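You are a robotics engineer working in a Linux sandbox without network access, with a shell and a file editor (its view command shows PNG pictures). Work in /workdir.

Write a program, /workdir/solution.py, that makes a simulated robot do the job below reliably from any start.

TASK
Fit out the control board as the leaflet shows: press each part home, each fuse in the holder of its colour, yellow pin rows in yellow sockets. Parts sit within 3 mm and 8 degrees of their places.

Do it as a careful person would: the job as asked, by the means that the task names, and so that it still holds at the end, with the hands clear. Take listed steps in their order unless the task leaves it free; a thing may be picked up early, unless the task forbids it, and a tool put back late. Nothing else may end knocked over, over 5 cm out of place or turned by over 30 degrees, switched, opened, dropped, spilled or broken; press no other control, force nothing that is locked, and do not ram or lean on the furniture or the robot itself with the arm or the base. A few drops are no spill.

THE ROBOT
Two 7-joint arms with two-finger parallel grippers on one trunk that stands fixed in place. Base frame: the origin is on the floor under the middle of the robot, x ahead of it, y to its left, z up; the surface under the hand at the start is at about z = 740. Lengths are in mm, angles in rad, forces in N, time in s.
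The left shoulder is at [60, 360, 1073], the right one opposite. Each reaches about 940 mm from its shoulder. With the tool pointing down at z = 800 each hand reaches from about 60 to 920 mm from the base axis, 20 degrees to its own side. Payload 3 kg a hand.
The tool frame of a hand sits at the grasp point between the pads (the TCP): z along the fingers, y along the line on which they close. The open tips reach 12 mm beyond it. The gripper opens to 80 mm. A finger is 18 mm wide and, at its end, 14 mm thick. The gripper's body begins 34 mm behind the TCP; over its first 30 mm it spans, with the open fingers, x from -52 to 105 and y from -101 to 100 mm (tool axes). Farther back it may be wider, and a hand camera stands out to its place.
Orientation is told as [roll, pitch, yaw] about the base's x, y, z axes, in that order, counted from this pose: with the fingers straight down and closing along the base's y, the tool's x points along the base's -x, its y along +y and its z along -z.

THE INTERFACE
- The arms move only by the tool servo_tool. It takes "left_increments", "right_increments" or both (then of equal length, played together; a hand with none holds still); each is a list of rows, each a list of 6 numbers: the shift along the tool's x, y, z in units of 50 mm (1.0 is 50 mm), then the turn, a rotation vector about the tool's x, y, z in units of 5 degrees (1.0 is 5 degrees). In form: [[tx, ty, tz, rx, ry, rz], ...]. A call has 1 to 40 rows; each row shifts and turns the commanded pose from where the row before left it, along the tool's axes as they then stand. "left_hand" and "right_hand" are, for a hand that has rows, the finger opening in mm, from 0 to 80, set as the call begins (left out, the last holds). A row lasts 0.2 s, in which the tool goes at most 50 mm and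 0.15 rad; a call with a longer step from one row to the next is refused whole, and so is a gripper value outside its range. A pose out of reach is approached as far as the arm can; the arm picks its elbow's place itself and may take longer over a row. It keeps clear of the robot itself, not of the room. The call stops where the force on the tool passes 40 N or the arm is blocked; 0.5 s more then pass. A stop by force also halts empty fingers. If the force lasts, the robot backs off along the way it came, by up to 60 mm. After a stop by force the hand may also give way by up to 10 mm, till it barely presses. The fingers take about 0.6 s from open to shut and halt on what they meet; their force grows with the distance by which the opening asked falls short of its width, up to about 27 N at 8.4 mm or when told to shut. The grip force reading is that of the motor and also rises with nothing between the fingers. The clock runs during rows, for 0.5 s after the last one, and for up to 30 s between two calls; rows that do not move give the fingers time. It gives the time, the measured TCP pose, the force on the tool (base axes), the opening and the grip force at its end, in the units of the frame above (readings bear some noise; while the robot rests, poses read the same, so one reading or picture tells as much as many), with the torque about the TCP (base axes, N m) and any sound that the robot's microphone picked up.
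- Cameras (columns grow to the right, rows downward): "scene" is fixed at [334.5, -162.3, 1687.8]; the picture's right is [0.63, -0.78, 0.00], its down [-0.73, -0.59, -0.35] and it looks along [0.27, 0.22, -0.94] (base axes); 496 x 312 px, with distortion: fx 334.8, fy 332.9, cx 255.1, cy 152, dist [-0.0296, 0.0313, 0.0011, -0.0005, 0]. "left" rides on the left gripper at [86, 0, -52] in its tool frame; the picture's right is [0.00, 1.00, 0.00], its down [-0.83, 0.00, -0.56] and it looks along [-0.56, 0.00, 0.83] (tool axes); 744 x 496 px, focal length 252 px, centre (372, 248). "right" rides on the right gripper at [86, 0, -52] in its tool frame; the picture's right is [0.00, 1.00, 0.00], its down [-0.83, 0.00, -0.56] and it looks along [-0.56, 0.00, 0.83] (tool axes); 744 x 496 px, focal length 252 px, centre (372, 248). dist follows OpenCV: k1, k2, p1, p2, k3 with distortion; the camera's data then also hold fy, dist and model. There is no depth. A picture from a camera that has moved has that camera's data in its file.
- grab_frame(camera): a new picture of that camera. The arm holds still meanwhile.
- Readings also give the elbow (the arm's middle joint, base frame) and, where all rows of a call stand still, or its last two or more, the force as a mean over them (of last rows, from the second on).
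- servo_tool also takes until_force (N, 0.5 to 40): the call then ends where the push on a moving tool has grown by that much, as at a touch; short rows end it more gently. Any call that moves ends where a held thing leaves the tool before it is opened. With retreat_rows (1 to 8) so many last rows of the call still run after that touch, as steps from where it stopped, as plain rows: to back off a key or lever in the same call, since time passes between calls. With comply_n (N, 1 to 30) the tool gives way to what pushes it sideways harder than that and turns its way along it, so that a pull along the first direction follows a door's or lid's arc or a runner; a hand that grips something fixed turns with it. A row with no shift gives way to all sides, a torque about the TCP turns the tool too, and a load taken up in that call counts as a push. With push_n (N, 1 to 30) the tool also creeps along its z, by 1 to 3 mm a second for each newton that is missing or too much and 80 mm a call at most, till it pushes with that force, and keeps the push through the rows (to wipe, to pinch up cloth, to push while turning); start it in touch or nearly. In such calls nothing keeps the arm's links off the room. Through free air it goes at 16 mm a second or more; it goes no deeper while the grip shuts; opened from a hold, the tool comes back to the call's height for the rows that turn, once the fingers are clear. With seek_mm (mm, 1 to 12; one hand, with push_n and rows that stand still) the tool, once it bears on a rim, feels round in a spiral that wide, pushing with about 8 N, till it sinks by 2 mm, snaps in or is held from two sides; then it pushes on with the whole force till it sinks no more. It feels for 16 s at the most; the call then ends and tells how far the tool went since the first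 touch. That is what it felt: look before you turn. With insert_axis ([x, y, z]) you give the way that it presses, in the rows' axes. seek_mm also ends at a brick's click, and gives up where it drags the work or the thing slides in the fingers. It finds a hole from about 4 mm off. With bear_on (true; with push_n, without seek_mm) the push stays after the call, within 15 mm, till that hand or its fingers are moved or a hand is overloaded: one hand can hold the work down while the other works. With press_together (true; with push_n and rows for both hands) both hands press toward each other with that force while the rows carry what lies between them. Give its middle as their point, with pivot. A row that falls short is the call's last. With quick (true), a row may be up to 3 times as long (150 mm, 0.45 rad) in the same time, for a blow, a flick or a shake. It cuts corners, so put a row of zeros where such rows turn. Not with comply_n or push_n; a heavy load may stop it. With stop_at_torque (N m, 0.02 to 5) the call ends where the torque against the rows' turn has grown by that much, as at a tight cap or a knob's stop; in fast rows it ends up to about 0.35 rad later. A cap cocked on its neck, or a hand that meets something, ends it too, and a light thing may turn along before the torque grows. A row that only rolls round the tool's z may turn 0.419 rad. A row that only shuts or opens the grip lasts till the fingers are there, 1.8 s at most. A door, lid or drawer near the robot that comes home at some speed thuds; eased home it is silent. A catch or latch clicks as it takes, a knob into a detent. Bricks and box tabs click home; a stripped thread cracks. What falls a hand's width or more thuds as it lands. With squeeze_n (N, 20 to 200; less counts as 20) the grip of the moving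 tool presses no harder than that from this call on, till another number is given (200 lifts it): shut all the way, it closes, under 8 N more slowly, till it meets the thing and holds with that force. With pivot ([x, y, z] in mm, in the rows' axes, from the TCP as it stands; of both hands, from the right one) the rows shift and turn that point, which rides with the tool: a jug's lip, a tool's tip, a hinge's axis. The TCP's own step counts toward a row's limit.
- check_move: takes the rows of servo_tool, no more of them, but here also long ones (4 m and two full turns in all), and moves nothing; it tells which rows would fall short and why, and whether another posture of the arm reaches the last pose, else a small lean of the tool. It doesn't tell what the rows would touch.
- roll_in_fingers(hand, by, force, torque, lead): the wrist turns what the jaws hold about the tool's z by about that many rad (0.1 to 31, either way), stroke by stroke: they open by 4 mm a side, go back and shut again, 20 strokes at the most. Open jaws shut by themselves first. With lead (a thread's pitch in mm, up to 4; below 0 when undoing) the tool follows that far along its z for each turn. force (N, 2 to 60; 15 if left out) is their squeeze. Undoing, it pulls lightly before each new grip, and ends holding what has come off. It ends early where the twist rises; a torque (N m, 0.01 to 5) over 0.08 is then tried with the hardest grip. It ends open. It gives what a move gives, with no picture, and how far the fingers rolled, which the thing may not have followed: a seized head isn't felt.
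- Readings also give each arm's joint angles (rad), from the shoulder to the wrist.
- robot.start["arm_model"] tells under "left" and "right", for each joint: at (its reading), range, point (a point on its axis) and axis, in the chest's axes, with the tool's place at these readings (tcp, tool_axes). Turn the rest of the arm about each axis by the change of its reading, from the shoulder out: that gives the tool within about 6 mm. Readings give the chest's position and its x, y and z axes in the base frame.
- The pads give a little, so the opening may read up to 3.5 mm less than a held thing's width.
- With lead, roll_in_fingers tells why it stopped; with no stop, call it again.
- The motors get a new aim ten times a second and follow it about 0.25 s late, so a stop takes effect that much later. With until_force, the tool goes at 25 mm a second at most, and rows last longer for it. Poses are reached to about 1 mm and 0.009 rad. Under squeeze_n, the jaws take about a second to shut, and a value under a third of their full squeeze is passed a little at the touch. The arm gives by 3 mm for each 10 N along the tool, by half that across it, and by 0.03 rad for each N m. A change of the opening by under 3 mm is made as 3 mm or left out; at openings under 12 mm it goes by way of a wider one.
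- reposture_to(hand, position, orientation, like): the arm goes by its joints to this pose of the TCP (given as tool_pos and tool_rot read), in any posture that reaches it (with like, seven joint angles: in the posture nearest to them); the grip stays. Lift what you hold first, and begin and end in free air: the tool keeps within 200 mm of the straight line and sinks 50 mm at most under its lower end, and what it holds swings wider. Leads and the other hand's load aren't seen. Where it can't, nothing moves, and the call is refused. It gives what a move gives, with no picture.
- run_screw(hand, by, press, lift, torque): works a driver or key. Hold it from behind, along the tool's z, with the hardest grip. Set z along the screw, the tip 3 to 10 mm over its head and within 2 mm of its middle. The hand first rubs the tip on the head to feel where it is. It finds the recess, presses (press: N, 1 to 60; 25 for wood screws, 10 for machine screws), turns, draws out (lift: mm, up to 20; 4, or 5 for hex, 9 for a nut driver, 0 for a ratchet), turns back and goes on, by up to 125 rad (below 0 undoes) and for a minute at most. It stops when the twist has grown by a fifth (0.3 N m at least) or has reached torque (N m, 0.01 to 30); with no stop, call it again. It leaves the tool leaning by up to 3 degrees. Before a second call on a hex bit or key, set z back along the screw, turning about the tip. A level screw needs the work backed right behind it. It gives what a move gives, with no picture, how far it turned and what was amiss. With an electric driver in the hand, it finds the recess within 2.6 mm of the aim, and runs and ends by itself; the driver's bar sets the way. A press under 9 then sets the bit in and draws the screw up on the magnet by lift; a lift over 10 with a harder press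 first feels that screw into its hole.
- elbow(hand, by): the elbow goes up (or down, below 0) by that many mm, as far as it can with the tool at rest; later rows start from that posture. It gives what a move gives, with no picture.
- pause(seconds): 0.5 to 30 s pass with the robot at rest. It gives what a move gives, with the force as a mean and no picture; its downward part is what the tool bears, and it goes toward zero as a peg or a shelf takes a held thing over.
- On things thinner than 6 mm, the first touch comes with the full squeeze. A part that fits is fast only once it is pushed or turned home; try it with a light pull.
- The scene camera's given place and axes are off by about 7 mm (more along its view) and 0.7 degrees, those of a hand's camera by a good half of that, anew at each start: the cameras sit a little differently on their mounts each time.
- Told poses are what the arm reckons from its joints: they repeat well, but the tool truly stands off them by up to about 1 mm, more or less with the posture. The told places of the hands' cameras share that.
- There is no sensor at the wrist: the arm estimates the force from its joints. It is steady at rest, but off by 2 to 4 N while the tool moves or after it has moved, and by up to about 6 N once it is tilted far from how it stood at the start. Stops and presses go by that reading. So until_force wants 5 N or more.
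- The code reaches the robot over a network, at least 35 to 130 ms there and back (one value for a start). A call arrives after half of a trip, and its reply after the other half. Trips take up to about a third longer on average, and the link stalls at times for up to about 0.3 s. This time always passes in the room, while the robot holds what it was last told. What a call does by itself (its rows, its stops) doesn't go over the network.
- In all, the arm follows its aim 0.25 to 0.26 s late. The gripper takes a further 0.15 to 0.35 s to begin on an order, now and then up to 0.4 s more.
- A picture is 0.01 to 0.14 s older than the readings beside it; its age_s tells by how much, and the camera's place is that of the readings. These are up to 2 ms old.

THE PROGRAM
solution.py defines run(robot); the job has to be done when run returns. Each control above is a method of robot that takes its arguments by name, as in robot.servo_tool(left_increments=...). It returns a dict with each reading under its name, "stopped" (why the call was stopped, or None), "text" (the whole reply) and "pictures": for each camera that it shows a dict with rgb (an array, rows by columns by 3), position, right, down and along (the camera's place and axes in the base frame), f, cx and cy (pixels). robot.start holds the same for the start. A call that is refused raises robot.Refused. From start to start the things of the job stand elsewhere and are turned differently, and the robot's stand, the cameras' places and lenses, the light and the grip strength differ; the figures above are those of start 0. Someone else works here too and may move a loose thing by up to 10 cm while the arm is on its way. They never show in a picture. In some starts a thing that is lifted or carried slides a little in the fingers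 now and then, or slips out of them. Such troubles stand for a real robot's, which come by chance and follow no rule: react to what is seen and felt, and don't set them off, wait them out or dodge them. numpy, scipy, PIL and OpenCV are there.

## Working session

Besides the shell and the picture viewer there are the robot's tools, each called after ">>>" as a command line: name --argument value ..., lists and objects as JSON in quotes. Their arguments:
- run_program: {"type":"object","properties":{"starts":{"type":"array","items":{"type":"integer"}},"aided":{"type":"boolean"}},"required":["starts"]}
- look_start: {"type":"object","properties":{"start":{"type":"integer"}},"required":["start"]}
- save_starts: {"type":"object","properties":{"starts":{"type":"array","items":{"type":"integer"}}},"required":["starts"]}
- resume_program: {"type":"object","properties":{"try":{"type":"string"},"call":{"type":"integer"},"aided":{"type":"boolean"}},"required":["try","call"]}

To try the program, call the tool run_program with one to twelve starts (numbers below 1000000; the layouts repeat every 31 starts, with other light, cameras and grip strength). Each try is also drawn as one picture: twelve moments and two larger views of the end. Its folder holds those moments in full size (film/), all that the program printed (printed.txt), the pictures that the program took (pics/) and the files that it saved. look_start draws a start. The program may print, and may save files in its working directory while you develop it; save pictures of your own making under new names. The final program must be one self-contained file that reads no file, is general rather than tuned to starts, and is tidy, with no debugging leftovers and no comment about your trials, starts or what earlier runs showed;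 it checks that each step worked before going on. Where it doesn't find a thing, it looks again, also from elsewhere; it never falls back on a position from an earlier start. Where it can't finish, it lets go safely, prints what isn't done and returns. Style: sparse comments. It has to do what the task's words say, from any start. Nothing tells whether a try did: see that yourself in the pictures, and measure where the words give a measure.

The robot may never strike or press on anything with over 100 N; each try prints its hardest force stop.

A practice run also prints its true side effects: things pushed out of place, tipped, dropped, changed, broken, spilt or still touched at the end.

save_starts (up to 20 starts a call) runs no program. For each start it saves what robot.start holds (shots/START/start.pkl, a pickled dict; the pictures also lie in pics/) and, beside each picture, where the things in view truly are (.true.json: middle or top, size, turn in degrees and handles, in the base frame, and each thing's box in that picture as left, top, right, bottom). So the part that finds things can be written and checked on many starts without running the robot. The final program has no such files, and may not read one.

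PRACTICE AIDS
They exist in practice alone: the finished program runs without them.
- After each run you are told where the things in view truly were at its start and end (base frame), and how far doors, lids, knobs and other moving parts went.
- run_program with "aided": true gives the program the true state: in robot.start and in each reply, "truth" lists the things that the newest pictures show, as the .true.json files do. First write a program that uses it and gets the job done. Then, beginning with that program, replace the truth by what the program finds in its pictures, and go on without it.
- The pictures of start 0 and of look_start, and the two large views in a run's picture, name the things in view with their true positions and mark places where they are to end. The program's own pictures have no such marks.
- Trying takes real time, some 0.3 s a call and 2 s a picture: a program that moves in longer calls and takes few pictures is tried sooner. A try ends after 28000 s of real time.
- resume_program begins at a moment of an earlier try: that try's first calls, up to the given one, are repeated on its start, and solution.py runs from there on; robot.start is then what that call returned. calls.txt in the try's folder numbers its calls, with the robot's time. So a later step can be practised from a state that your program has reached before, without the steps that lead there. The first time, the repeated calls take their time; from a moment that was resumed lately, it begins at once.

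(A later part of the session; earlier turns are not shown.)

```bash
cd /workdir && cat src/45_hands.py src/50_cell.py src/55_calibrate.py src/60_bench.py
```

```text
TOUCH = 6.0


def camera_pose(picture):
    axes = np.transpose([picture["right"], picture["down"], picture["along"]])
    return frame(Rotation.from_matrix(axes).as_matrix(), picture["position"])


class Hand:
    """One arm with its gripper and its camera."""

    def __init__(self, robot, name, readings):
        self.robot, self.name, self.readings = robot, name, readings
        chest = frame(np.transpose(readings["chest axes"]), readings["chest position"])
        self.chain = Chain(readings["arm_model"][name], chest)
        self.side = side = 1 if name == "left" else -1
        arms = (-0.4, 0.8, 1, 1.8, 0, 1), (-0.4, 0.8, 1, 1.8, -1.5, 1.4), (0.3, 0.3, 0, 2.1, 0, 1), (
            0.6, 0.8, -1, 1.8, -1.5, 1.4)
        self.seeds = np.array([(*np.multiply(arm, (side, 1) * 3), roll) for arm in arms for roll in (-2.7, -0.8, 1.1)])
        self.aim, self.held, self.span, self.snapped = self.pose, None, 0, False
        self.mount = inv(self.pose) @ camera_pose(robot.start["pictures"][name])
        self.blur, self.gain, self.showings = 0.8, np.ones(3), []

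    @property
    def pose(self):
        turned = Rotation.from_euler("xyz", self.readings[self.name + "_tool_rot"]).as_matrix()
        return frame(turned, self.readings[self.name + "_tool_pos"]) @ DOWN

    @property
    def joints(self):
        return np.array(self.readings[self.name + "_joint angles"])

    @property
    def width(self):
        return self.readings[self.name + "_gripper_width"]

    @property
    def force(self):
        return np.array(self.readings[self.name + "_contact_force"])

    def call(self, control, **arguments):
        try:
            reply = getattr(self.robot, control)(**arguments)
        except self.robot.Refused as refusal:
            raise NoWay(f"the {self.name} arm refused: {refusal}")
        self.readings.update(reply)
        self.snapped |= any("snap" in line for line in reply["text"].splitlines() if line.startswith("heard"))
        for hand in (self, self.other):
            if hand.held and hand.width < 1.2:
                part, hand.held, self.aim = hand.held, None, self.pose
                raise Lost(part.kind, apply(hand.pose, part.middle))
        return reply["stopped"]

    def play(self, rows, opening=None, **options):
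        if opening is not None:
            options[self.name + "_hand"] = float(opening)
        return self.call("servo_tool", **{self.name + "_increments": np.array(rows, float).tolist()}, **options)

    def slide(self, target, stride=35, **options):
        """Moves the tool straight to a pose; tells why it stopped short, if it did."""
        lag = log(inv(self.pose) @ self.aim) * 0.65
        start = self.pose @ exp(np.r_[np.clip(lag[:3], -0.008, 0.008), np.clip(lag[3:], -1, 1)])
        way = log(inv(start) @ target)
        n = int(min(max(norm(way[3:]) / stride, norm(way[:3]) / 0.12) + 1, 40))
        rows = [np.r_[way[3:] @ exp(way * k / n)[:3, :3] / 50, np.degrees(way[:3]) / 5] / n for k in range(n)]
        stopped = self.play(rows, **options)
        done = (inv(start) @ self.pose)[:3, 3] @ way[3:] / max(way[3:] @ way[3:], 1e-6)
        self.aim = start @ exp(way * done) if stopped else target
        return stopped

    def touch(self, target, early):
        """Moves gently to a pose or a touch; tells by how many mm it fell short. A stop earlier than that is tried again."""
        way = unit((target - self.pose)[:3, 3])
        for force in (TOUCH, TOUCH + 3):
            self.slide(target, until_force=force)
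            short = (target - self.pose)[:3, 3] @ way
            if short < early:
                break
        return short

    def push(self, force):
        """Presses down, leaning in so that the arm's give does not drag the work."""
        inward = unit((self.chain.points[0] - self.pose[:3, 3]) * (1, 1, 0))
        way = unit(0.2 * inward - (0, 0, 1)) @ self.pose[:3, :3]
        self.play([np.zeros(6)] * 6, push_n=force, insert_axis=way.tolist(), comply_n=3)
        self.aim = self.pose

    def move(self, target, **options):
        stopped = self.slide(target, **options)
        if stopped:
            raise Trouble(f"the {self.name} hand was stopped: {stopped}")

    def release(self, play):
        self.held = None
        self.grip(min(self.span + 2 * play, 80))

    def swing(self, target, posture):
        """Moves the tool to a pose by the joints."""
        roll, pitch, yaw = Rotation.from_matrix((target @ DOWN @ turn(y=1e-3))[:3, :3]).as_euler("xyz")
        stopped = self.call("reposture_to", hand=self.name, position=target[:3, 3].tolist(),
                            orientation=[roll, pitch, yaw], like=posture.tolist())
        self.aim = self.pose
        return stopped

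    def grip(self, opening, **options):
        return self.play([np.zeros(6)], opening, **options)

    def body(self, tool, opening=None):
        boxes = PALM + finger_boxes(self.width if opening is None else opening)
        return (boxes + self.held.kind.boxes.at(self.held.pose) if self.held else boxes).at(tool)

    def look(self, picture=None, settled=False):
        if picture is None:
            if not settled:
                self.call("pause", seconds=0.5)
            picture = self.robot.grab_frame(camera=self.name)["pictures"][self.name]
        tool = self.pose
        image = (picture["rgb"] * self.gain).astype(np.float32)
        view = View(image, tool @ self.mount, picture["f"], (picture["cx"], picture["cy"]), self.blur)
        view.tool, view.width = tool, self.width
        view.things = [(shape, tool @ lead) for shape, lead in fingers(self.width)]
        return view

    def facing(self, point, distance, yaw, lean):
        """The tool pose from which the camera looks at a point; lean 0 is straight down."""
        camera = turn(z=yaw) @ turn(y=-lean) @ frame(np.array([[0, 1, 0], [1, 0, 0], [0, 0, -1]]))
        return shift(*point) @ camera @ shift(z=-distance) @ inv(self.mount)


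# ---------------------------------------------------------------- getting about

TABLE = 740.0
SWING_ROOM = 14.0
LUMP = Boxes.spanning((-16, 16, -16, 16, -6, 20))


class Cell:
    """The two hands and all that they have to keep clear of."""

    def __init__(self, robot):
        readings = dict(robot.start)
        self.hands = left, right = [Hand(robot, name, readings) for name in HANDS]
        left.other, right.other = right, left
        self.fixed = Boxes.spanning((200, 1400, -900, 900, 600, TABLE + 170), (790, 1400, -900, 900, 600, TABLE + 290))
        self.loose, self.unknown = [], []

    def scenery(self, without=None):
        return Boxes.joined([self.fixed] + [part.kind.boxes.at(part.pose) for part in self.loose if part is not without]
                            + [LUMP.at(shift(*at)) for at in self.unknown])

    def surroundings(self, hand, without=None):
        other = hand.other
        return self.scenery(without) + other.body(other.pose) + other.chain.links(other.joints)[0]

    @staticmethod
    def room(hand, q, obstacles):
        return (hand.body(hand.chain.forward(q)[0]) + hand.chain.links(q)).gap(obstacles)

    @staticmethod
    def postures(hand, targets, obstacles, near=None):
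        """The best posture for each target, and its cost; that is infinite where there is none."""
        near = hand.joints if near is None else near
        seeds = np.r_[[near], hand.seeds]
        q, found = hand.chain.solve(np.repeat(targets, len(seeds), 0), np.tile(seeds, (len(targets), 1)))
        cost = np.where(found, hand.chain.strain(q) + 0.25 * abs(q - near).max(1) + 0.1 * norm(q - near, axis=1), np.inf)
        if found.any():
            room = hand.chain.links(q[found]).gap(obstacles)
            cost[found] += np.where(room > 8, (30 - room) / 10, np.inf)
        best = cost.reshape(len(targets), -1).argmin(1) + np.arange(len(targets)) * len(seeds)
        return q[best], cost[best]

    def passable(self, hand, a, b, obstacles):
        share = np.linspace(0, 1, int(abs(b - a) @ (45, 45, 35, 35, 16, 16, 8)) + 3)[:, None]
        q = a + (b - a) * share
        path, room = hand.chain.forward(q)[0][:, :3, 3], self.room(hand, q, obstacles)
        stray = norm(path - path[0] - (path[-1] - path[0]) * share, axis=1).max()
        sag = min(path[0, 2], path[-1, 2]) - path[:, 2].min()
        tight = np.minimum(room[0] + 0.1 * norm(path - path[0], axis=1), room[-1] + 0.1 * norm(path - path[-1], axis=1))
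        return stray < (90 if hand.held else 160) and sag < 40 and (room > np.minimum(tight - 1.5, SWING_ROOM)).all()

    def waypoints(self, hand, goal, obstacles):
        line = hand.joints + (goal - hand.joints) * np.array([0, 0.33, 0.67, 1])[:, None]
        tools = hand.chain.forward(line)[0]
        ends = tools[[0, -1], :3, 3]
        targets = [tools @ shift(z=-70)] + [shift(x, y * hand.side, z) @ tools for x, y, z in (
            (0, 0, 50), (-30, 0, 120), (-110, 0, 70), (0, 120, 40), (-100, 160, 140))]
        targets += [[placed(tool, ends[0] + (ends[1] - ends[0]) * k / 3 + (-20, 0, 60)) for k, tool in enumerate(tools)],
                    [placed(tool, (470, 230 * hand.side, TABLE + 240)) for tool in tools]]
        q, found = hand.chain.solve(np.concatenate(targets), np.tile(line, (len(targets), 1)))
        q = np.r_[q[found], line[1:3]]
        return q[self.room(hand, q, obstacles) > SWING_ROOM]

    def travel(self, hand, target, posture=None):
        """Takes a hand through free air to a pose."""
        obstacles = self.surroundings(hand)
        if posture is None:
            (posture,), (cost,) = self.postures(hand, target[None], obstacles)
            if cost == np.inf:
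                raise NoWay(f"the {hand.name} hand cannot reach {target[:3, 3].round()}")
        nodes = np.r_[[posture, hand.joints], self.waypoints(hand, posture, obstacles)]
        times, sound, here = 0.8 + 1.3 * abs(nodes[:, None] - nodes).max(2), set(), 1
        while here:
            before = shortest_path(times, indices=0, return_predecessors=True)[1]
            if before[here] < 0:
                raise NoWay(f"the {hand.name} hand finds no way to {target[:3, 3].round()}")
            a, b = here, before[here]
            while a and ((a, b) in sound or self.passable(hand, nodes[a], nodes[b], obstacles)):
                sound.add((a, b))
                a, b = b, before[b]
            if not a:
                a, b = here, before[here]
                try:
                    stopped = hand.swing(hand.chain.forward(nodes[b])[0][0] if b else target, nodes[b])
                except NoWay:
                    stopped = None
                else:
                    here = b
                if stopped:
                    raise Trouble(f"the {hand.name} hand was stopped: {stopped}")
            times[a, b] = times[b, a] = 0

    def choose(self, hand, targets, costs=0.0, room=SWING_ROOM):
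        """Goes to the best of some poses that is free; tells which, or None."""
        targets, obstacles = np.array(targets), self.surroundings(hand)
        costs = np.where(hand.body(targets).gap(obstacles) > room, costs, np.inf)
        free = np.argsort(costs, kind="stable")[:min(np.isfinite(costs).sum(), 60)]
        if len(free):
            q, effort = self.postures(hand, targets[free], obstacles)
            total = effort + costs[free]
            for k in np.argsort(total)[:min(np.isfinite(total).sum(), 3)]:
                try:
                    self.travel(hand, targets[free[k]], q[k])
                    return free[k]
                except NoWay:
                    pass

    def park(self, hand):
        spot = np.array([420, 340 * hand.side, TABLE + 230])
        if norm(hand.pose[:3, 3] - spot) > 30:
            poses = [shift(*spot) @ turn(z=yaw) @ DOWN for yaw in range(-120, 121, 30)]
            if self.choose(hand, poses, abs(np.arange(-4, 5)) * 0.1) is None:
                raise Trouble(f"the {hand.name} hand cannot get out of the way")

    def clear_away(self, hand, at):
        """Parks a hand if it might be in the way of work at a spot."""
        if (hand.pose[1, 3] - at[1]) * hand.side < 330 or hand.pose[2, 3] < TABLE + 100:
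            self.park(hand)


# ---------------------------------------------------------------- the board and the cameras

def board_patches(view, board, marks, step=1):
    patches = []
    for shape, lead in marks:
        pose = board @ lead
        if view.sees(apply(pose, shape.centre)):
            near = [(s, board @ p) for s, p in marks if p is not lead and norm(p[:3, 3] - lead[:3, 3]) < 42]
            patches.append(Patch(view, shape, apply(pose, shape.verts), 6 * step, step, 4 if step == 1 else 2,
                                 near + view.things, strict=0.05 if step == 1 else 0.5, lead=lead))
    return [patch for patch in patches if not patch.empty]


def finger_patches(view, tool, width, step=1, things=()):
    corners = list(product((0, 19), (-11, 12), (-9, 9)))
    pair = fingers(width)
    return [Patch(view, shape, apply(tool @ lead, corners), 5 * step, step, 4 if step == 1 else 2,
                  [(shape, tool @ pair[1 - k][1]), *things][width > 20:], strict=0.05 if step == 1 else 0.5, lead=lead)
            for k, (shape, lead) in enumerate(pair)]


def whitener(information, degrees, mm):
    """Weights for the error of a pose measured in pictures, which is never below the given floor."""
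    spread = 9 * inv(information + stiffness(30, 100)) + inv(stiffness(degrees, mm))
    return np.linalg.cholesky(inv(spread)).T


def chroma(image):
    red, green, blue = np.moveaxis(image / (image.sum(-1, keepdims=True) + 40), -1, 0)
    return np.dstack([red - green, (red + green) / 2 - blue]).astype(np.float32)


def find_board(views, around, reach, cell):
    """Matches a coloured plan of the board, at any turn, with views laid flat; gives a pose and its score."""
    plan = np.full((126, 176, 3), 40, np.float32)
    plan[8:118, 8:168] = (35, 115, 60)
    for _, prisms, at in SEATS:
        for outline, low, high, paint in prisms:
            if high > low:
                cv2.fillConvexPoly(plan, np.round(np.add(outline, at[:2]) + (87.5, 62.5)).astype(np.int32), PAINT[paint])
    plan = blurred(chroma(cv2.resize(plan, (176 // cell, 126 // cell), interpolation=cv2.INTER_AREA)), 1)
    steps, best = np.arange(-reach - 90, reach + 90, cell), (-1, None)
    maps = [chroma(blurred(view.image, 1)) for view in views]
    for yaw in range(0, 360, 4):
        plane = shift(*around[:2], TABLE - TABLE_TOP + 3) @ turn(z=yaw)
        score = 0
        for view, colours in zip(views, maps):
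            flat = np.nan_to_num(view.sample(lattice(plane, steps, steps), colours))
            flat[::2, ::2] += 0.02
            score = score + cv2.dilate(cv2.matchTemplate(flat, plan, cv2.TM_CCOEFF_NORMED), np.ones((len(views),) * 2))
        _, top, _, (u, v) = cv2.minMaxLoc(score / len(views))
        if top > best[0]:
            best = top, plane @ shift(steps[u] + 88 - cell / 2, steps[v] + 63 - cell / 2, -3)
    return best[::-1]


def fit_board(view, board, marks=MARKS, steps=(3, 2, 1), doubt=(2, 6)):
    """The board's pose as one view shows it, what is known of it, and how well the marks show (0 to 1)."""
    prior = board, stiffness(*doubt)
    for step in steps:
        patches = board_patches(view, board, marks, step)
        if len(patches) < 4:
            return board, np.zeros((6, 6)), 0.0
        board, _, information = fit(patches, board, prior)
    return board, information, float(np.median([patch.gain(board) for patch in patches]))


def sight_fingers(hand, views, starts):
    """Where the fingers stand in the tool's frame, by views that show them at some openings."""
    def patches(tool, step):
        return [patch for view in views for patch in finger_patches(view, tool, view.width, step)]

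    for view in views:
        view.pose, view.blur = hand.mount, hand.blur
    prior = np.eye(4), stiffness(0.001, 6)
    tried = [fit(patches(start, 3), start, prior, rounds=5)[0] for start in starts]
    tool = max(tried, key=lambda tool: sum(patch.gain(tool) for patch in patches(tool, 2)))
    for step in (2, 1):
        tool = fit(patches(tool, step), tool, prior)[0]
    return placed(np.eye(4), tool[:3, 3])


def hand_eye(hand, sightings, board):
    """The camera's mount and the level board that agree with sightings: tool pose, board in the camera, weights."""
    def misfit(x):
        mount, pose = exp(x[:6]) @ hand.mount, board @ exp(x[6:])
        errors = [weights @ log(inv(tool @ mount @ seen) @ pose) for tool, seen, weights in sightings]
        return np.r_[np.ravel(errors), x[:3] / 0.008, x[3:6] / 1.5, pose[2, :2] / 0.0007]

    x = least_squares(misfit, np.zeros(12), loss="soft_l1").x
    return exp(x[:6]) @ hand.mount, board @ exp(x[6:])


def misfit_at(view, board, blur):
    view.blur = blur
    return sum(patch.compare(board, False)[0] for patch in board_patches(view, board, MARKS))


# ---------------------------------------------------------------- getting to know the bench

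FLOORS = Boxes.spanning((-900, 900, -420, 700, -200, TABLE_TOP), (-270, 270, -110, 110, -200, KIT_TOP),
                        (-88, 88, -63, 63, -200, 0))
FIXTURES = Boxes.joined(
    [FLOORS, Boxes.spanning(*((x * 78, x * 97, y * 49, y * 73, KIT_TOP, 1.5) for x in (-1, 1) for y in (-1, 1)))]
    + [Boxes.around(shape).at(lead) for shape, lead in NESTS + MARKS[:len(SEATS)]])
UNCHARTED = Boxes.spanning(*((side * 410, side * 700, -200, 200, TABLE_TOP, TABLE_TOP + 110) for side in (-1, 1)))


def leaflet_boxes(foot, half=215):
    """The room of a leaflet that leans back from a foot line along x."""
    return Boxes.spanning((-half, half, 0, 120, -20, 330)).at(foot @ turn(x=-LEAFLET_LEAN))


LEAFLET_LEAN = 35


def white_balance(view, board):
    """The gains that make the table in front of the kit board grey."""
    table = view.sample(lattice(board @ shift(z=TABLE_TOP), np.arange(-330, 330, 5), np.arange(-260, -140, 5))) + 1
    tint = np.nanmedian((table / table.mean(2, keepdims=True)).reshape(-1, 3), 0)
    return 1 / np.clip(np.nan_to_num(tint, nan=1), 0.8, 1.25)


class Bench(Cell):
    """Finds the board, sets the cameras right and learns what stands around."""

    def __init__(self, robot):
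        super().__init__(robot)
        self.robot, self.board, self.seated = robot, None, {}
        self.foot, self.clutter, self.tried = None, None, []

    def set_board(self, board, doubt=0.0):
        self.board = board
        leaflet = leaflet_boxes(board @ shift(0, 130, TABLE_TOP), 330) if self.foot is None else leaflet_boxes(self.foot)
        clutter = [UNCHARTED.at(board)] + (self.clutter or [])
        seated = [part.kind.boxes.at(self.seat(k)) for k, part in self.seated.items()]
        self.fixed = Boxes.joined([FIXTURES.at(board).grown(doubt), leaflet] + clutter + seated)

    def seat(self, k):
        return self.board @ MARKS[k][1]

    def things(self, without=None):
        known = [(shape, self.board @ lead) for shape, lead in NESTS + MARKS + [(TRAY, np.eye(4))]]
        known += [(part.kind.shape, self.seat(k)) for k, part in self.seated.items()]
        return known + [(part.kind.shape, part.pose) for part in self.loose if part is not without]

    def glance(self, hand, point, distance, yaw, lean):
        """Looks at a point from about there; None if the hand cannot get near such a pose."""
        changes = np.array(list(product((0, 15, 35, 70), (0, -25, 25, -55, 55), (0, -10, 12, 26, 40))))
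        poses = [hand.facing(point, distance + d, yaw + y, lean + tip) for d, y, tip in changes]
        if self.choose(hand, poses, abs(changes) @ (0.04, 0.04, 0.06)) is not None:
            return hand.look()

    def locate_board(self, views):
        for attempt, hand in enumerate(self.hands * 3):
            board, score = find_board(views, (640, 0), 280, 3)
            if score > 0.35:
                return self.set_board(board, 15)
            self.park(hand.other)
            view = self.glance(hand, (620, hand.side * 60 * attempt, TABLE), 380, 0, 25)
            views = [view] if view else views
        raise Trouble("the board is not to be seen")

    def calibrate(self, hand):
        """Sets a hand's camera by its fingers and by the board; gives the board's pose as this arm finds it."""
        hand.grip(46)
        views = [self.glance(hand, apply(self.board, (-150 * hand.side, -250, TABLE_TOP)), 210, 0, 5) or hand.look()]
        hand.grip(14)
        views.append(hand.look())
        hand.gain = white_balance(views[0], self.board)
        starts = [shift(a / 2, b, a * 0.87) for a, b in product((-5, 0, 5), (-4, 0, 4))]
        hand.mount = inv(sight_fingers(hand, views, starts)) @ hand.mount
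        hand.grip(0)
        sightings, board, side = [], self.board, hand.side
        for distance, yaw, lean in ((190, 0, 10), (150, -55 * side, 28), (140, 0, 34), (145, 0, 5), (150, 60, 26),
                                    (150, 110, 22), (170, 30, 18), (170, -30, 18), (210, 0, 25)):
            view = self.glance(hand, board[:3, 3], distance, yaw, lean) if len(sightings) < 6 else None
            if view is None:
                continue
            seen, information, gain = fit_board(view, board) if sightings else (board, None, 0)
            if gain < 0.08:
                seen, information, gain = fit_board(view, find_board([view], board[:3, 3], 50, 2)[0])
            if gain > 0.08:
                if len(sightings) == 1:
                    hand.blur = min((0.35, 0.5, 0.7, 0.9, 1.2, 1.5), key=lambda blur: misfit_at(view, seen, blur))
                sightings.append((view.tool, inv(view.pose) @ seen, whitener(information, 0.1, 0.3)))
                board = seen if len(sightings) == 1 else board
                self.set_board(board, 3)
        if len(sightings) < 3:
            raise Trouble(f"the {hand.name} camera does not make out the board")
        hand.mount, board = hand_eye(hand, sightings, board)
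        return board

    def prepare(self):
        self.locate_board([hand.look(self.robot.start["pictures"][hand.name]) for hand in self.hands])
        boards = []
        for hand in self.hands:
            self.park(hand.other)
            boards.append(self.calibrate(hand))
        self.set_board(level(between(*boards, 0.5)))

    def sweep(self, hand):
        """Views of the half of the bench on this hand's side."""
        self.park(hand.other)
        hand.grip(0)
        spots = (40, -90, -20, 8), (160, -90, 20, 8), (280, -80, -10, 8), (280, 100, 25, 22), (170, 110, -25, 22), (
            50, 120, 20, 22)
        views = [self.glance(hand, apply(self.board, (-x * hand.side, y, KIT_TOP)), 185, -yaw * hand.side, lean)
                 for x, y, yaw, lean in spots]
        return [view for view in views if view]
```

```bash
cd /workdir && cat src/62_grasps.py src/65_parts.py
```

```text
# ---------------------------------------------------------------- ways to hold a part

class Grasps:
    """Tool poses in a part's frame, each with the width held, the fingers' play on opening, and a cost."""

    def __init__(self, pose, width, cost, play=2.0):
        self.pose, self.width = pose, width
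        self.cost, self.play = cost + 0 * width, play + 0 * width

    @staticmethod
    def of(hand):
        """The grasp in which a hand has its part."""
        return Grasps(inv(hand.held.pose)[None], np.array([hand.span]), 0)

    def __getitem__(self, index):
        return Grasps(self.pose[index], self.width[index], self.cost[index], self.play[index])

    def __len__(self):
        return len(self.width)

    def __add__(self, other):
        return Grasps(*(np.concatenate([getattr(self, key), getattr(other, key)]) for key in ("pose", "width", "cost", "play")))

    def dearer(self, cost):
        """The same grasps at an added cost, without those that it rules out."""
        return Grasps(self.pose, self.width, self.cost + cost, self.play)[np.isfinite(self.cost + cost)]

    def moved(self, before, after=np.eye(4)):
        return Grasps(before @ self.pose @ after, self.width, self.cost, self.play)

    def fingers(self, play=None):
        return finger_boxes(self.width, self.width + 2 * (self.play if play is None else play), swept=True).at(self.pose)

    def bearings(self):
        """Numbers the different orientations; gives the cheapest grasp of each and every grasp's number."""
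        order = np.argsort(self.cost)
        keys = np.round(self.pose[order, :3, :3].reshape(-1, 9) * 50 + 0.123).astype(int)
        _, first, number = np.unique(keys, axis=0, return_index=True, return_inverse=True)
        return order[first], number.ravel()[np.argsort(order)]


def face_grasps(shape, axis, cell=0.6):
    """The grasps that close on a part's body along its x (0) or y (1), from all round that axis."""
    u, z = (grid.ravel() for grid in np.meshgrid(np.arange(-21 + cell / 2, 21, cell), np.arange(-12 + cell / 2, 24, cell)))
    low, high = shape.low[:, :, None], shape.high[:, :, None]
    inside = (low[:, 1 - axis] < u) & (u < high[:, 1 - axis]) & (low[:, 2] < z) & (z < high[:, 2])
    far, near = np.where(inside, high[:, axis], -99).max(0), np.where(inside, low[:, axis], 99).min(0)
    points = np.c_[u * axis, u * (1 - axis), z][far > near]
    far, near = far[far > near], near[far > near]
    side, depth = (grid.reshape(-1, 1) for grid in np.meshgrid(np.arange(-14, 15, 2), np.arange(-22, 9, 1.0)))
    found = None
    for angle in range(0, 360, 15):
        tool = shift(*shape.centre) @ turn(z=90 * (1 - axis)) @ turn(y=angle)
        across, _, along = apply(inv(tool), points).T
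        across, along = abs(across - side), along - depth
        lane = (across < PAD_HALF + 1) & (along < PAD_TIP + 1)
        outer, inner = np.where(lane, far, -99).max(1, keepdims=True), np.where(lane, near, 99).min(1, keepdims=True)
        touch = (across < PAD_HALF - 0.5) & (along > PAD_ROOT) & (along < PAD_TIP - 0.5)
        touch = (touch & (far > outer - 0.7) & (near < inner + 0.7) & (points[:, 2] > 0)).astype(float)
        count = touch.sum(1) + 1e-6
        middle = touch @ points / count[:, None]
        spread = np.sqrt(np.maximum(touch @ (points ** 2).sum(1) / count - (middle ** 2).sum(1), 1e-6))
        lopsided = abs(middle[:, 1 - axis])
        cost = 6 / spread + 25 / (count * cell ** 2) + 0.12 * lopsided + 0.002 * (side ** 2)[:, 0]
        poses = np.tile(tool, (len(side), 1, 1))
        poses[:, :3, 3] += side * tool[:3, 0] + depth * tool[:3, 2] + (outer + inner) / 2 * np.eye(3)[axis]
        some = Grasps(poses, (outer - inner)[:, 0], cost)[cost < 8]
        found = found + some if found else some
    return found


def rough_grasps(kind, pose):
    """Grasps from above at any turn, in the base frame; they serve to carry a part, not to place it."""
    boxes = kind.boxes.at(pose)
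    cube = np.array(list(product(np.linspace(-1, 1, 9), repeat=3)))
    points = np.concatenate([apply(middle, cube * size[:3]) for middle, size in zip(boxes.poses, boxes.sizes)])
    side, depth = (grid.reshape(-1, 1) for grid in np.meshgrid(np.arange(-9, 10, 3), np.arange(-18, 3, 1.0)))
    found = kind.grasps[:0]
    for yaw, lean in product(range(0, 180, 15), (0, -15, 15, -30, 30)):
        tool = shift(*apply(pose, kind.weight)) @ turn(z=yaw) @ DOWN @ turn(y=lean)
        x, y, z = apply(inv(tool), points).T
        inside = np.minimum(PAD_HALF - abs(x - side), PAD_TIP - z + depth)
        ends, spots = [], []
        for sign in (1, -1):
            ends.append(np.where(inside > -1, sign * y, -99).max(1, keepdims=True))
            touch = (inside > 1.2) & (z - depth > PAD_ROOT) & (sign * y > ends[-1] - 1.5)
            spots.append(touch @ np.c_[x, z] / np.where(touch.any(1), touch.sum(1), np.nan)[:, None])
        width = (ends[0] + ends[1])[:, 0]
        cost = 2 + 10 * norm(spots[0] - spots[1], axis=1) / width + 0.12 * norm(spots[0] + spots[1], axis=1)
        cost += 0.1 * abs(side[:, 0]) + 0.15 * np.maximum(-6 - depth[:, 0], 0)
        poses = np.tile(tool, (len(side), 1, 1))
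        poses[:, :3, 3] += np.c_[side, (ends[0] - ends[1]) / 2, depth] @ tool[:3, :3].T
        found += Grasps(poses, width, cost)[(width > 3) & (cost < 14)]
    return found


def with_room(grasps, obstacles, both_ways=True):
    """Those of some grasps, given in the base frame, that leave the hand room; the fingers get the play that suits."""
    grasps = grasps[grasps.pose[:, 2, 2] < -0.6]
    gap = grasps.fingers(1.5).gap(obstacles, 3)
    grasps = grasps.dearer(np.where(gap > 0.1, 0.8 / np.maximum(gap, 0.6), np.inf))
    plays, raised = np.array([1.5, 2.5, 3.5, 5.0]), grasps.moved(shift(z=3))
    slack = np.array([np.minimum(raised.fingers(play).gap(obstacles, 5) * 1.3 + 0.3, play) for play in plays])
    grasps.play = plays[slack.argmax(0)]
    grasps = grasps.dearer(3 / np.maximum(slack.max(0), 0.1) + 2.5 * (1 + grasps.pose[:, 2, 2]))
    if both_ways:
        grasps += grasps.moved(np.eye(4), turn(z=180))
    gap = np.minimum(*(PALM.at(grasps.pose @ shift(z=-back)).gap(obstacles, 20) for back in (0, STANDOFF)))
    return grasps.dearer(np.where(gap > 5, 6 / np.maximum(gap, 5), np.inf))


def couples(giving, taking, count=6):
    """The best pairs of grasps by which two hands can hold a part at once, as indices and costs."""
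    i, j = np.nonzero(giving.pose[:, :3, 2] @ taking.pose[:, :3, 2].T < 0.06)
    (ones, one), (others, other) = giving.bearings(), taking.bearings()
    sort = one[i] * len(others) + other[j]
    sorts, index = np.unique(sort, return_inverse=True)
    a, b = giving[ones[sorts // len(others)]], taking[others[sorts % len(others)]]
    roomy = (PALM.at(a.pose @ shift(z=-8)).gap(PALM.at(b.pose @ shift(z=-8)), 8) > -2)[index]
    i, j, sort = i[roomy], j[roomy], sort[roomy]
    cost, found = giving.cost[i] + taking.cost[j], {}
    order = np.argsort(cost)[np.unique(np.geomspace(2000, len(cost) + 2000, 20000).astype(int)[1:-1]) - 2000] if len(i) else i
    for batch in np.array_split(order, len(order) // 1000 + 1) if len(order) else ():
        if len(found) >= count and sorted(pair[0] for pair in found.values())[count - 1] < cost[batch[0]] + 1.5:
            break
        a, b = giving[i[batch]], taking[j[batch]]
        near = a.fingers(2).gap(b.fingers(3), 4)
        batch, a, b, near = batch[near > 0.7], a[near > 0.7], b[near > 0.7], near[near > 0.7]
        far = np.minimum(PALM.at(a.pose).gap(PALM.at(b.pose) + b.fingers(3), 15), PALM.at(b.pose).gap(a.fingers(2), 15))
        for k, total in zip(batch[far > 4], (cost[batch] + 5 / near + 16 / np.maximum(far, 4))[far > 4]):
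            found[sort[k]] = min(found.get(sort[k], (np.inf,)), (total, i[k], j[k]))
    return sorted(found.values())[:count]


# ---------------------------------------------------------------- finding the parts

PLAN_X, PLAN_Y = np.arange(-440, 440, 1.5), np.arange(-330, 240, 1.5)


def floor_under(points):
    """Height of the table or the kit board under points, in the board's frame."""
    return np.where((abs(points[..., 0]) < 270) & (abs(points[..., 1]) < 110), KIT_TOP, TABLE_TOP)


HUES = {"red": (-25, 12), "green": (95, 165), "blue": (205, 243), "purple": (243, 300)}
TELLTALES = {"driver": "blue", "blue fuse": "blue", "red fuse": "red", "display": "red", "radio": "purple",
             "plug": "green", "relay": "any"}


def hues_of(image):
    hue, saturation, light = np.moveaxis(cv2.cvtColor(image, cv2.COLOR_RGB2HSV), 2, 0)
    strong = (saturation > 0.27) & (saturation * light > 12)
    return {name: strong & ((hue - low) % 360 < high - low) for name, (low, high) in HUES.items()}


def telltales(view, board, known):
    """Maps of a picture, by hue, and for anything off-colour or sharp-edged; known things are left out."""
    def over(z, x, y, middle=0):
        return (abs(view.ground(board @ shift(0, middle, z))) < (x, y)).all(2)

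    image, tray = blurred(view.image, 0.9), over(0, 98, 74) | over(KIT_TOP, 98, 74)
    wood = over(KIT_TOP, 267, 107)
    lines = (over(KIT_TOP, 273, 113) | over(TABLE_TOP, 273, 113)) & ~wood | over(KIT_TOP, 34, 8, -95)
    plain = ~(view.covered(known, 4) | lines | tray)
    light = np.log(image + 25)
    edges = np.hypot(cv2.Sobel(light, -1, 1, 0), cv2.Sobel(light, -1, 0, 1)).max(2)
    edges = cv2.morphologyEx(np.clip(edges * 2 - 0.7, 0, 1) * plain, cv2.MORPH_CLOSE, np.ones((7, 7)))
    colour = np.clip(strangeness(image, np.where(plain, wood, 0.5)) / (5 + 0.08 * image.mean(2)) - 0.5, 0, 1)
    layers = dict(hues_of(image), any=np.maximum(edges * 0.7, colour))
    blank = np.where(view.covered(view.things, 5), np.nan, ~(view.covered(known[len(NESTS):], 4) | tray))
    return {name: (layer * blank).astype(np.float32) for name, layer in layers.items()}


def evidence(views, board, known):
    """The telltale maps of many views merged into plans of the bench, and the plans' grid."""
    plan = lattice(np.eye(4), PLAN_X, PLAN_Y)
    plan[..., 2] = floor_under(plan) + 6
    points, totals, weights = apply(board, plan), dict.fromkeys([*HUES, "any"], 0), 0.1
    for view in views:
        flat = {name: view.sample(points, layer) for name, layer in telltales(view, board, known).items()}
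        weight = (200 / norm(points - view.pose[:3, 3], axis=2)) ** 5 * np.isfinite(flat["any"])
        totals, weights = {name: totals[name] + np.nan_to_num(flat[name]) * weight for name in flat}, weights + weight
    return {name: (total / weights).astype(np.float32) for name, total in totals.items()}, plan


def thickest(signs, plan, start, radius):
    """Climbs from a spot to the middle of the evidence round it; gives that and the area of evidence there."""
    for _ in range(8):
        weight = signs * (norm(plan[..., :2] - start[:2], axis=2) < radius)
        start = (np.tensordot(weight, plan, 2) + 1e-3 * start) / (weight.sum() + 1e-3)
    return start, weight.sum() * (plan[0, 1, 0] - plan[0, 0, 0]) ** 2


class Kind:
    """A sort of part, with the ways in which it can lie on a flat top."""

    def __init__(self, name):
        self.name, self.shape = name, Shape(PARTS[name])
        self.boxes = Boxes.around(self.shape)
        self.twins = [np.eye(4), turn(z=180)] if "fuse" in name else [np.eye(4)]
        low, high = self.shape.low, self.shape.high
        self.weight = np.average((low + high) / 2, 0, (high - low).prod(1))
        self.pins, self.top = -low[:, 2].min(), high[:, 2].max()
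        self.hue, self.outline = TELLTALES[name], Shape(merged(PARTS[name]))
        planes, downs = ConvexHull(self.shape.verts).equations, []
        for plane in planes:
            down = plane[:3]
            foot = self.weight - down * (down @ self.weight + plane[3])
            fresh = all(apply(twin, down) @ other < 0.995 for other in downs for twin in self.twins)
            if fresh and (planes @ np.r_[foot, 1]).max() < 0.3:
                downs.append(down)
        self.rests = [align(down, (0, 0, -1)) for down in downs]

    @cached_property
    def grasps(self):
        return face_grasps(self.shape, 0) + face_grasps(self.shape, 1)

    def lying(self, turned, at, floor):
        pose = shift(*at) @ turned @ shift(*-self.shape.centre)
        return shift(z=floor - apply(pose, self.shape.verts)[:, 2].min()) @ pose

    def differ(self, a, b):
        centre = shift(*self.shape.centre)
        return min((apart(a @ twin @ centre, b @ centre) for twin in self.twins), key=lambda d: d[1])

    def alike(self, a, b, degrees=10):
        return norm(apply(a - b, self.shape.centre)) < degrees / 3 and any(
            ((a @ twin)[:3, :3] * b[:3, :3]).sum() > 1 + 2 * np.cos(np.radians(degrees)) for twin in self.twins)


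KINDS = {name: Kind(name) for name in PARTS}


class Part:
    """A part as last seen; its pose is in the base frame, or in the tool's while it is held."""

    def __init__(self, kind, pose, gain=0.0):
        self.kind, self.pose, self.gain = kind, pose, gain

    @property
    def middle(self):
        return apply(self.pose, self.kind.shape.centre)


def settled(part, board):
    """The part laid exactly on the table or the kit board, if it was seen to lie about so."""
    kind, up = part.kind, part.pose[2, :3]
    floor = board[2, 3] + floor_under(apply(inv(board) @ part.pose, kind.weight))
    rest = max(((rest @ twin)[2, :3] for rest in kind.rests for twin in kind.twins), key=lambda rest: rest @ up)
    pose = kind.lying(frame(part.pose[:3, :3]) @ align(rest, up), part.middle, floor)
    mm, degrees = kind.differ(pose, part.pose)
    flat = mm < 2.5 and degrees < 8 and kind.boxes.at(pose).gap(FLOORS.at(board)) > -1
    return Part(kind, pose, part.gain) if flat else part


def held_still(kind, pose, degrees, mm):
    """A prior on a pose, its spreads given in the base's axes about the part's middle."""
    link = carry(shift(*kind.shape.centre) @ frame(pose[:3, :3].T))
    return pose, link.T @ stiffness(degrees, mm) @ link


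def part_patches(kind, views, things, points, step, border=2):
    patches = [Patch(view, kind.shape, points, border, step, 3 if step == 1 else 2, things + view.things, plain=1,
                     strict=0.3 if step == 1 else 1) for view in views]
    return [patch for patch in patches if not patch.empty]


def bare_misfit(patches):
    return max(sum(patch.compare(None, False)[0] for patch in patches), 1)


def recognise(guesses, views, things, oddness):
    """Fits guesses (kind, prior) to views of a spot, ever finer; gives the best as parts, the best first.

    oddness tells for a kind and its poses by how many mm these float or sink into the bench."""
    best = [(0, kind, prior[0], prior) for kind, prior in guesses]
    for step, count, slack, rounds, keep in ((2, 2, 0.7, 10, 5), (1, 3, 0.4, 10, 3)):
        fitted, window = [], np.concatenate([apply(pose, kind.outline.verts) for _, kind, pose, _ in best])
        for kind in dict.fromkeys(guess[1] for guess in best):
            patches = part_patches(kind, views[:count], things, window, step, 5)
            fits = [(*fit(patches, pose, prior, slack, rounds)[:2], prior) for _, sort, pose, prior in best if sort is kind]
            bare, odd = bare_misfit(patches), oddness(kind, np.array([pose for pose, _, _ in fits]))
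            odd = np.maximum(odd - 2 * slack - 0.5, 0) * 0.03
            fitted += [(1 - cost / bare - fine, kind, pose, prior) for (pose, cost, prior), fine in zip(fits, odd)]
        best = []
        for gain, kind, pose, prior in sorted(fitted, key=lambda guess: -guess[0]):
            if len(best) < keep and not any(sort is kind and kind.alike(pose, other) for _, sort, other, _ in best):
                best.append((gain, kind, pose, prior))
    return [Part(kind, pose, gain) for gain, kind, pose, _ in best]


def refine(part, views, things, prior, slack=0.4, steps=(2, 1)):
    """The part as some views show it, starting from the pose of the prior."""
    pose = prior[0]
    for step in steps:
        patches = part_patches(part.kind, views, things, apply(pose, part.kind.shape.verts), step, 4 + 4 * step)
        pose = fit(patches, pose, prior, slack)[0]
    return Part(part.kind, pose, 1 - fit(patches, pose, (pose, stiffness(0.01, 0.01)), slack, 3)[1] / bare_misfit(patches))


def right_way_round(part, views, things):
    """The part or its half turn, whichever the views favour, and by what share of the misfit."""
    kind = part.kind
    patches = part_patches(kind, views, things, apply(part.pose, kind.shape.verts), 1, 6)
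    poses = part.pose, part.pose @ turn(z=180)
    costs = [fit(patches, pose, held_still(kind, pose, 1, 0.4), 0.3, 5)[1] for pose in poses]
    return Part(kind, poses[np.argmin(costs)], part.gain), abs(costs[0] - costs[1]) / max(min(costs), 1)


def crispness(part, views, things):
    """By what share the misfit grows, at the least, when the part is drawn 2 mm aside."""
    patches = part_patches(part.kind, views, things, apply(part.pose, part.kind.shape.verts), 1, 8)
    here, *aside = (sum(patch.compare(shift(*move) @ part.pose, False)[0] for patch in patches)
                    for move in ((0, 0), (2, 0), (-2, 0), (0, 2), (0, -2)))
    return min(aside) / max(here, 1) - 1


def plain_to_see(part, views, things):
    return part.gain > 0.2 and part.kind.hue != "any" or part.gain > 0.02 and crispness(part, views, things) > 0.08


def all_turns(count):
    """Orientations spread evenly."""
    k = np.arange(count) + 0.5
    near, far = np.sqrt(k / count), np.sqrt(1 - k / count)
    a, b = 2 * np.pi * k / np.sqrt(2), 2 * np.pi * k / 1.533751168755204
    turns = Rotation.from_quat(np.c_[near * np.sin(a), near * np.cos(a), far * np.sin(b), far * np.cos(b)])
    return np.array([frame(rot) for rot in turns.as_matrix()])


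def grain(dx, dy):
    """Edges as two channels that do not tell light-to-dark from dark-to-light; strong ones count alike."""
    return np.stack([dx * dx - dy * dy, 2 * dx * dy], -1) / (dx * dx + dy * dy + 1)[..., None]


def flat_signs(view, kind, grid, wooden, things):
    """For a view laid flat: how well each spot suits a part's own hue, brass and greys, and its edges."""
    image = blurred(view.image, 0.9)
    image[view.covered(things, 1)] = np.nan
    flat = view.sample(grid, image)
    seen = cv2.erode(np.isfinite(flat[..., 0]).astype(np.float32), np.ones((3, 3)))
    flat = np.nan_to_num(flat) + 1
    hues, warmth = hues_of(flat), (flat @ WARM) / (flat @ GREY + 25) / (WOOD @ WARM)
    coloured = np.any(list(hues.values()), 0)
    light = np.log(flat + 20) * 2.2
    edges = grain(cv2.Sobel(light, -1, 1, 0), cv2.Sobel(light, -1, 0, 1)).mean(2)
    own = 1.6 * hues.get(kind.hue, coloured) - 0.6
    brass = (1 - wooden) * (np.clip(warmth * 2 - 0.6, 0, 1) - 0.3) - 0.5 * coloured
    greys = wooden * (np.clip(1.6 - warmth * 2, 0, 1) - 0.6) - 0.7 * coloured
    return (np.dstack([own, brass, greys, 3 * blurred(edges, 1)]) * seen[..., None]).astype(np.float32)


def flat_models(kind, poses, eye, at, half):
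    """What flat_signs would like to see of a part at each of many poses, 1 mm to the pixel."""
    shape, size = kind.outline, 2 * half + 1
    sheets = np.zeros((len(poses), size, size), np.uint8)
    rays = poses[:, None, :3, 3] + shape.verts @ poses[:, :3, :3].transpose(0, 2, 1) - eye
    corners = (eye + rays * (at[2] - eye[2]) / rays[..., 2:] - at)[..., :2] + half
    tints, labels = np.unique(shape.tints, return_inverse=True)
    for sheet, uv, seen in zip(sheets, np.round(corners * 16).astype(np.int32), inv(poses)[:, :3] @ np.r_[eye, 1]):
        for k in shape.order(seen):
            cv2.fillConvexPoly(sheet, uv[shape.faces[k]], int(labels[k]) + 1, cv2.LINE_8, 4)
    sheets = sheets.reshape(-1, size)
    paints = COLOURS[tints // 6].astype(np.float32)
    own = np.any(list(hues_of(paints[None]).values()), 0)[0]
    brass = ~own & (paints @ WARM > 30)
    sorts = np.r_[np.zeros((1, 3)), np.c_[own, brass, ~own & ~brass]].astype(np.float32)
    shades = blurred(np.r_[np.zeros((1, 4)), np.c_[sorts[1:, 0] + 1, paints.mean(1) / 100, np.cos(tints), np.sin(tints)]].astype(np.float32)[sheets], 0.6)
    edges = grain(*(cv2.Sobel(shades, -1, *order) for order in ((1, 0), (0, 1)))).mean(2)
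    return np.dstack([sorts[sheets], edges]).reshape(len(poses), -1)


def shortlist(kind, views, things, board, at, reach=14, keep=20):
    """The poses near a spot, lying flat or leaning, that correlate best with two views; each with a prior."""
    spot, half = apply(inv(board), at), int(kind.shape.radius * 1.15) + 2
    floors = np.unique(floor_under(spot + np.array(list(product((-20, 20), (-20, 20), (0,)))))) + board[2, 3]
    at = np.r_[at[:2], floors.mean() + 8]
    flat = [kind.lying(turn(z=yaw) @ rest, at, floor) for floor in floors for rest in kind.rests for yaw in range(0, 360, 10)]
    leaning = all_turns(1000)
    leaning = [kind.lying(turned, at, min(floors[0] + 2, at[2] - 4)) for turned in leaning]
    poses, steps, score = np.array(flat + leaning), np.arange(-half - reach, half + reach + 1.0), 0
    grid = lattice(shift(*at), steps, steps)
    for view in views[:2]:
        eye = view.pose[:3, 3]
        under = apply(inv(board), eye + (grid - eye) * (board[2, 3] + KIT_TOP - eye[2]) / (at[2] - eye[2]))
        signs = flat_signs(view, kind, grid, floor_under(under) > TABLE_TOP, things + view.things)
        windows = np.lib.stride_tricks.sliding_window_view(signs, (2 * half + 1, 2 * half + 1, 5))
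        match = (flat_models(kind, poses, eye, at, half) @ windows.reshape((2 * reach + 1) ** 2, -1).T)
        match = match.reshape(len(poses), 2 * reach + 1, -1)
        match[len(flat):] = 0.97 * maximum_filter(match[len(flat):], (1, 3, 3))
        score = score + match
    score, guesses = score.reshape(len(poses), -1), []
    for k in np.argsort(-score.max(1))[:300]:
        pose = shift(*np.array(divmod(score[k].argmax(), 2 * reach + 1))[::-1] - reach) @ poses[k]
        lies, same = k < len(flat), [prior[0] for lay, prior in guesses if lay == (k < len(flat))]
        if len(same) < keep // 2 and not any(kind.alike(pose, other, 22) for other in same):
            guesses.append((lies, held_still(kind, pose, *(((0.7, 0.7, 15), (4, 4, 0.25)) if lies else (15, 4)))))
    return [(kind, prior) for _, prior in guesses]


def best_views(views, at):
    """The views that show a spot, the nearest first."""
    def shows(view):
        u, v = view.project(at).astype(int)
        return view.sees(at, 28) and not view.covered(view.things, 14)[v, u]

    return sorted(filter(shows, views), key=lambda view: norm(view.pose[:3, 3] - at))


def kit_piece(board, at):
    """The bit of the kit board near a spot."""
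    x, y, _ = apply(inv(board), at)
    (x0, x1), (y0, y1) = np.clip((x - 65, x + 65), -270, 270), np.clip((y - 65, y + 65), -110, 110)
    if x0 == x1 or y0 == y1:
        return []
    return [(Shape([block((x0 + x1) / 2, (y0 + y1) / 2, x1 - x0, y1 - y0, TABLE_TOP, KIT_TOP - 0.3, "wood")]), board)]


def find_leaflet(signs):
    """The foot of the leaflet in the board's frame: the longest line in a plan of evidence that has clear table before it."""
    best, step = (0, None), PLAN_X[1] - PLAN_X[0]
    for yaw in np.arange(-20, 20.1, 0.5):
        along = lattice(turn(z=yaw), PLAN_X, np.arange(60, 260, step))
        cells = ((along[..., :2] - (PLAN_X[0], PLAN_Y[0])) / step).astype(np.float32)
        turned = cv2.remap(signs, cells[..., 0], cells[..., 1], cv2.INTER_LINEAR)
        line = cv2.blur(turned[6:] - turned[:-6], (int(420 / step), 3), borderType=cv2.BORDER_CONSTANT)
        _, top, _, (u, v) = cv2.minMaxLoc(line)
        if top > best[0]:
            best = top, shift(*along[v + 6, u, :2], TABLE_TOP) @ turn(z=yaw) @ shift(y=2)
    return best[1] if best[0] > 0.3 else None


def find_heaps(signs):
    """Where the plan shows things much larger than a part, and the room to leave them, in the board's frame."""
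    solid = cv2.morphologyEx((signs > 0.4).astype(np.uint8), cv2.MORPH_OPEN, np.ones((9, 9)))
    _, labels, stats, _ = cv2.connectedComponentsWithStats(solid)
    cut = (stats[:, 0] == 0) | (stats[:, 0] + stats[:, 2] == len(PLAN_X))
    large, spans = np.flatnonzero(stats[:, 4] > np.where(cut, 80, 1800))[1:], []
    for u, v, wide, deep, _ in stats[large]:
        x0, x1 = PLAN_X[u] - 250 * (u == 0), PLAN_X[u + wide - 1] + 250 * (u + wide == len(PLAN_X))
        y0, y1 = PLAN_Y[v], PLAN_Y[v + deep - 1]
        spans += [(x0 + 10, x1 - 10, y0, y1, TABLE_TOP, TABLE_TOP + 30)]
        spans += [(x0 + 60, x1 - 60, y0 - 20, y1 + 20, TABLE_TOP, TABLE_TOP + 140)] * int(x1 - x0 > 150)
    return cv2.dilate(np.isin(labels, large).astype(np.uint8), np.ones((17, 17))) > 0, spans


def peaks(signs, plan, least, radius=13):
    """Spots where the evidence is thickest, the strongest first."""
    signs, spots = blurred(signs, 4), []
    while signs.max() > least and len(spots) < 12:
        v, u = np.unravel_index(signs.argmax(), signs.shape)
        spots.append(plan[v, u])
        cv2.circle(signs, (int(u), int(v)), radius, 0, -1)
    return spots
```

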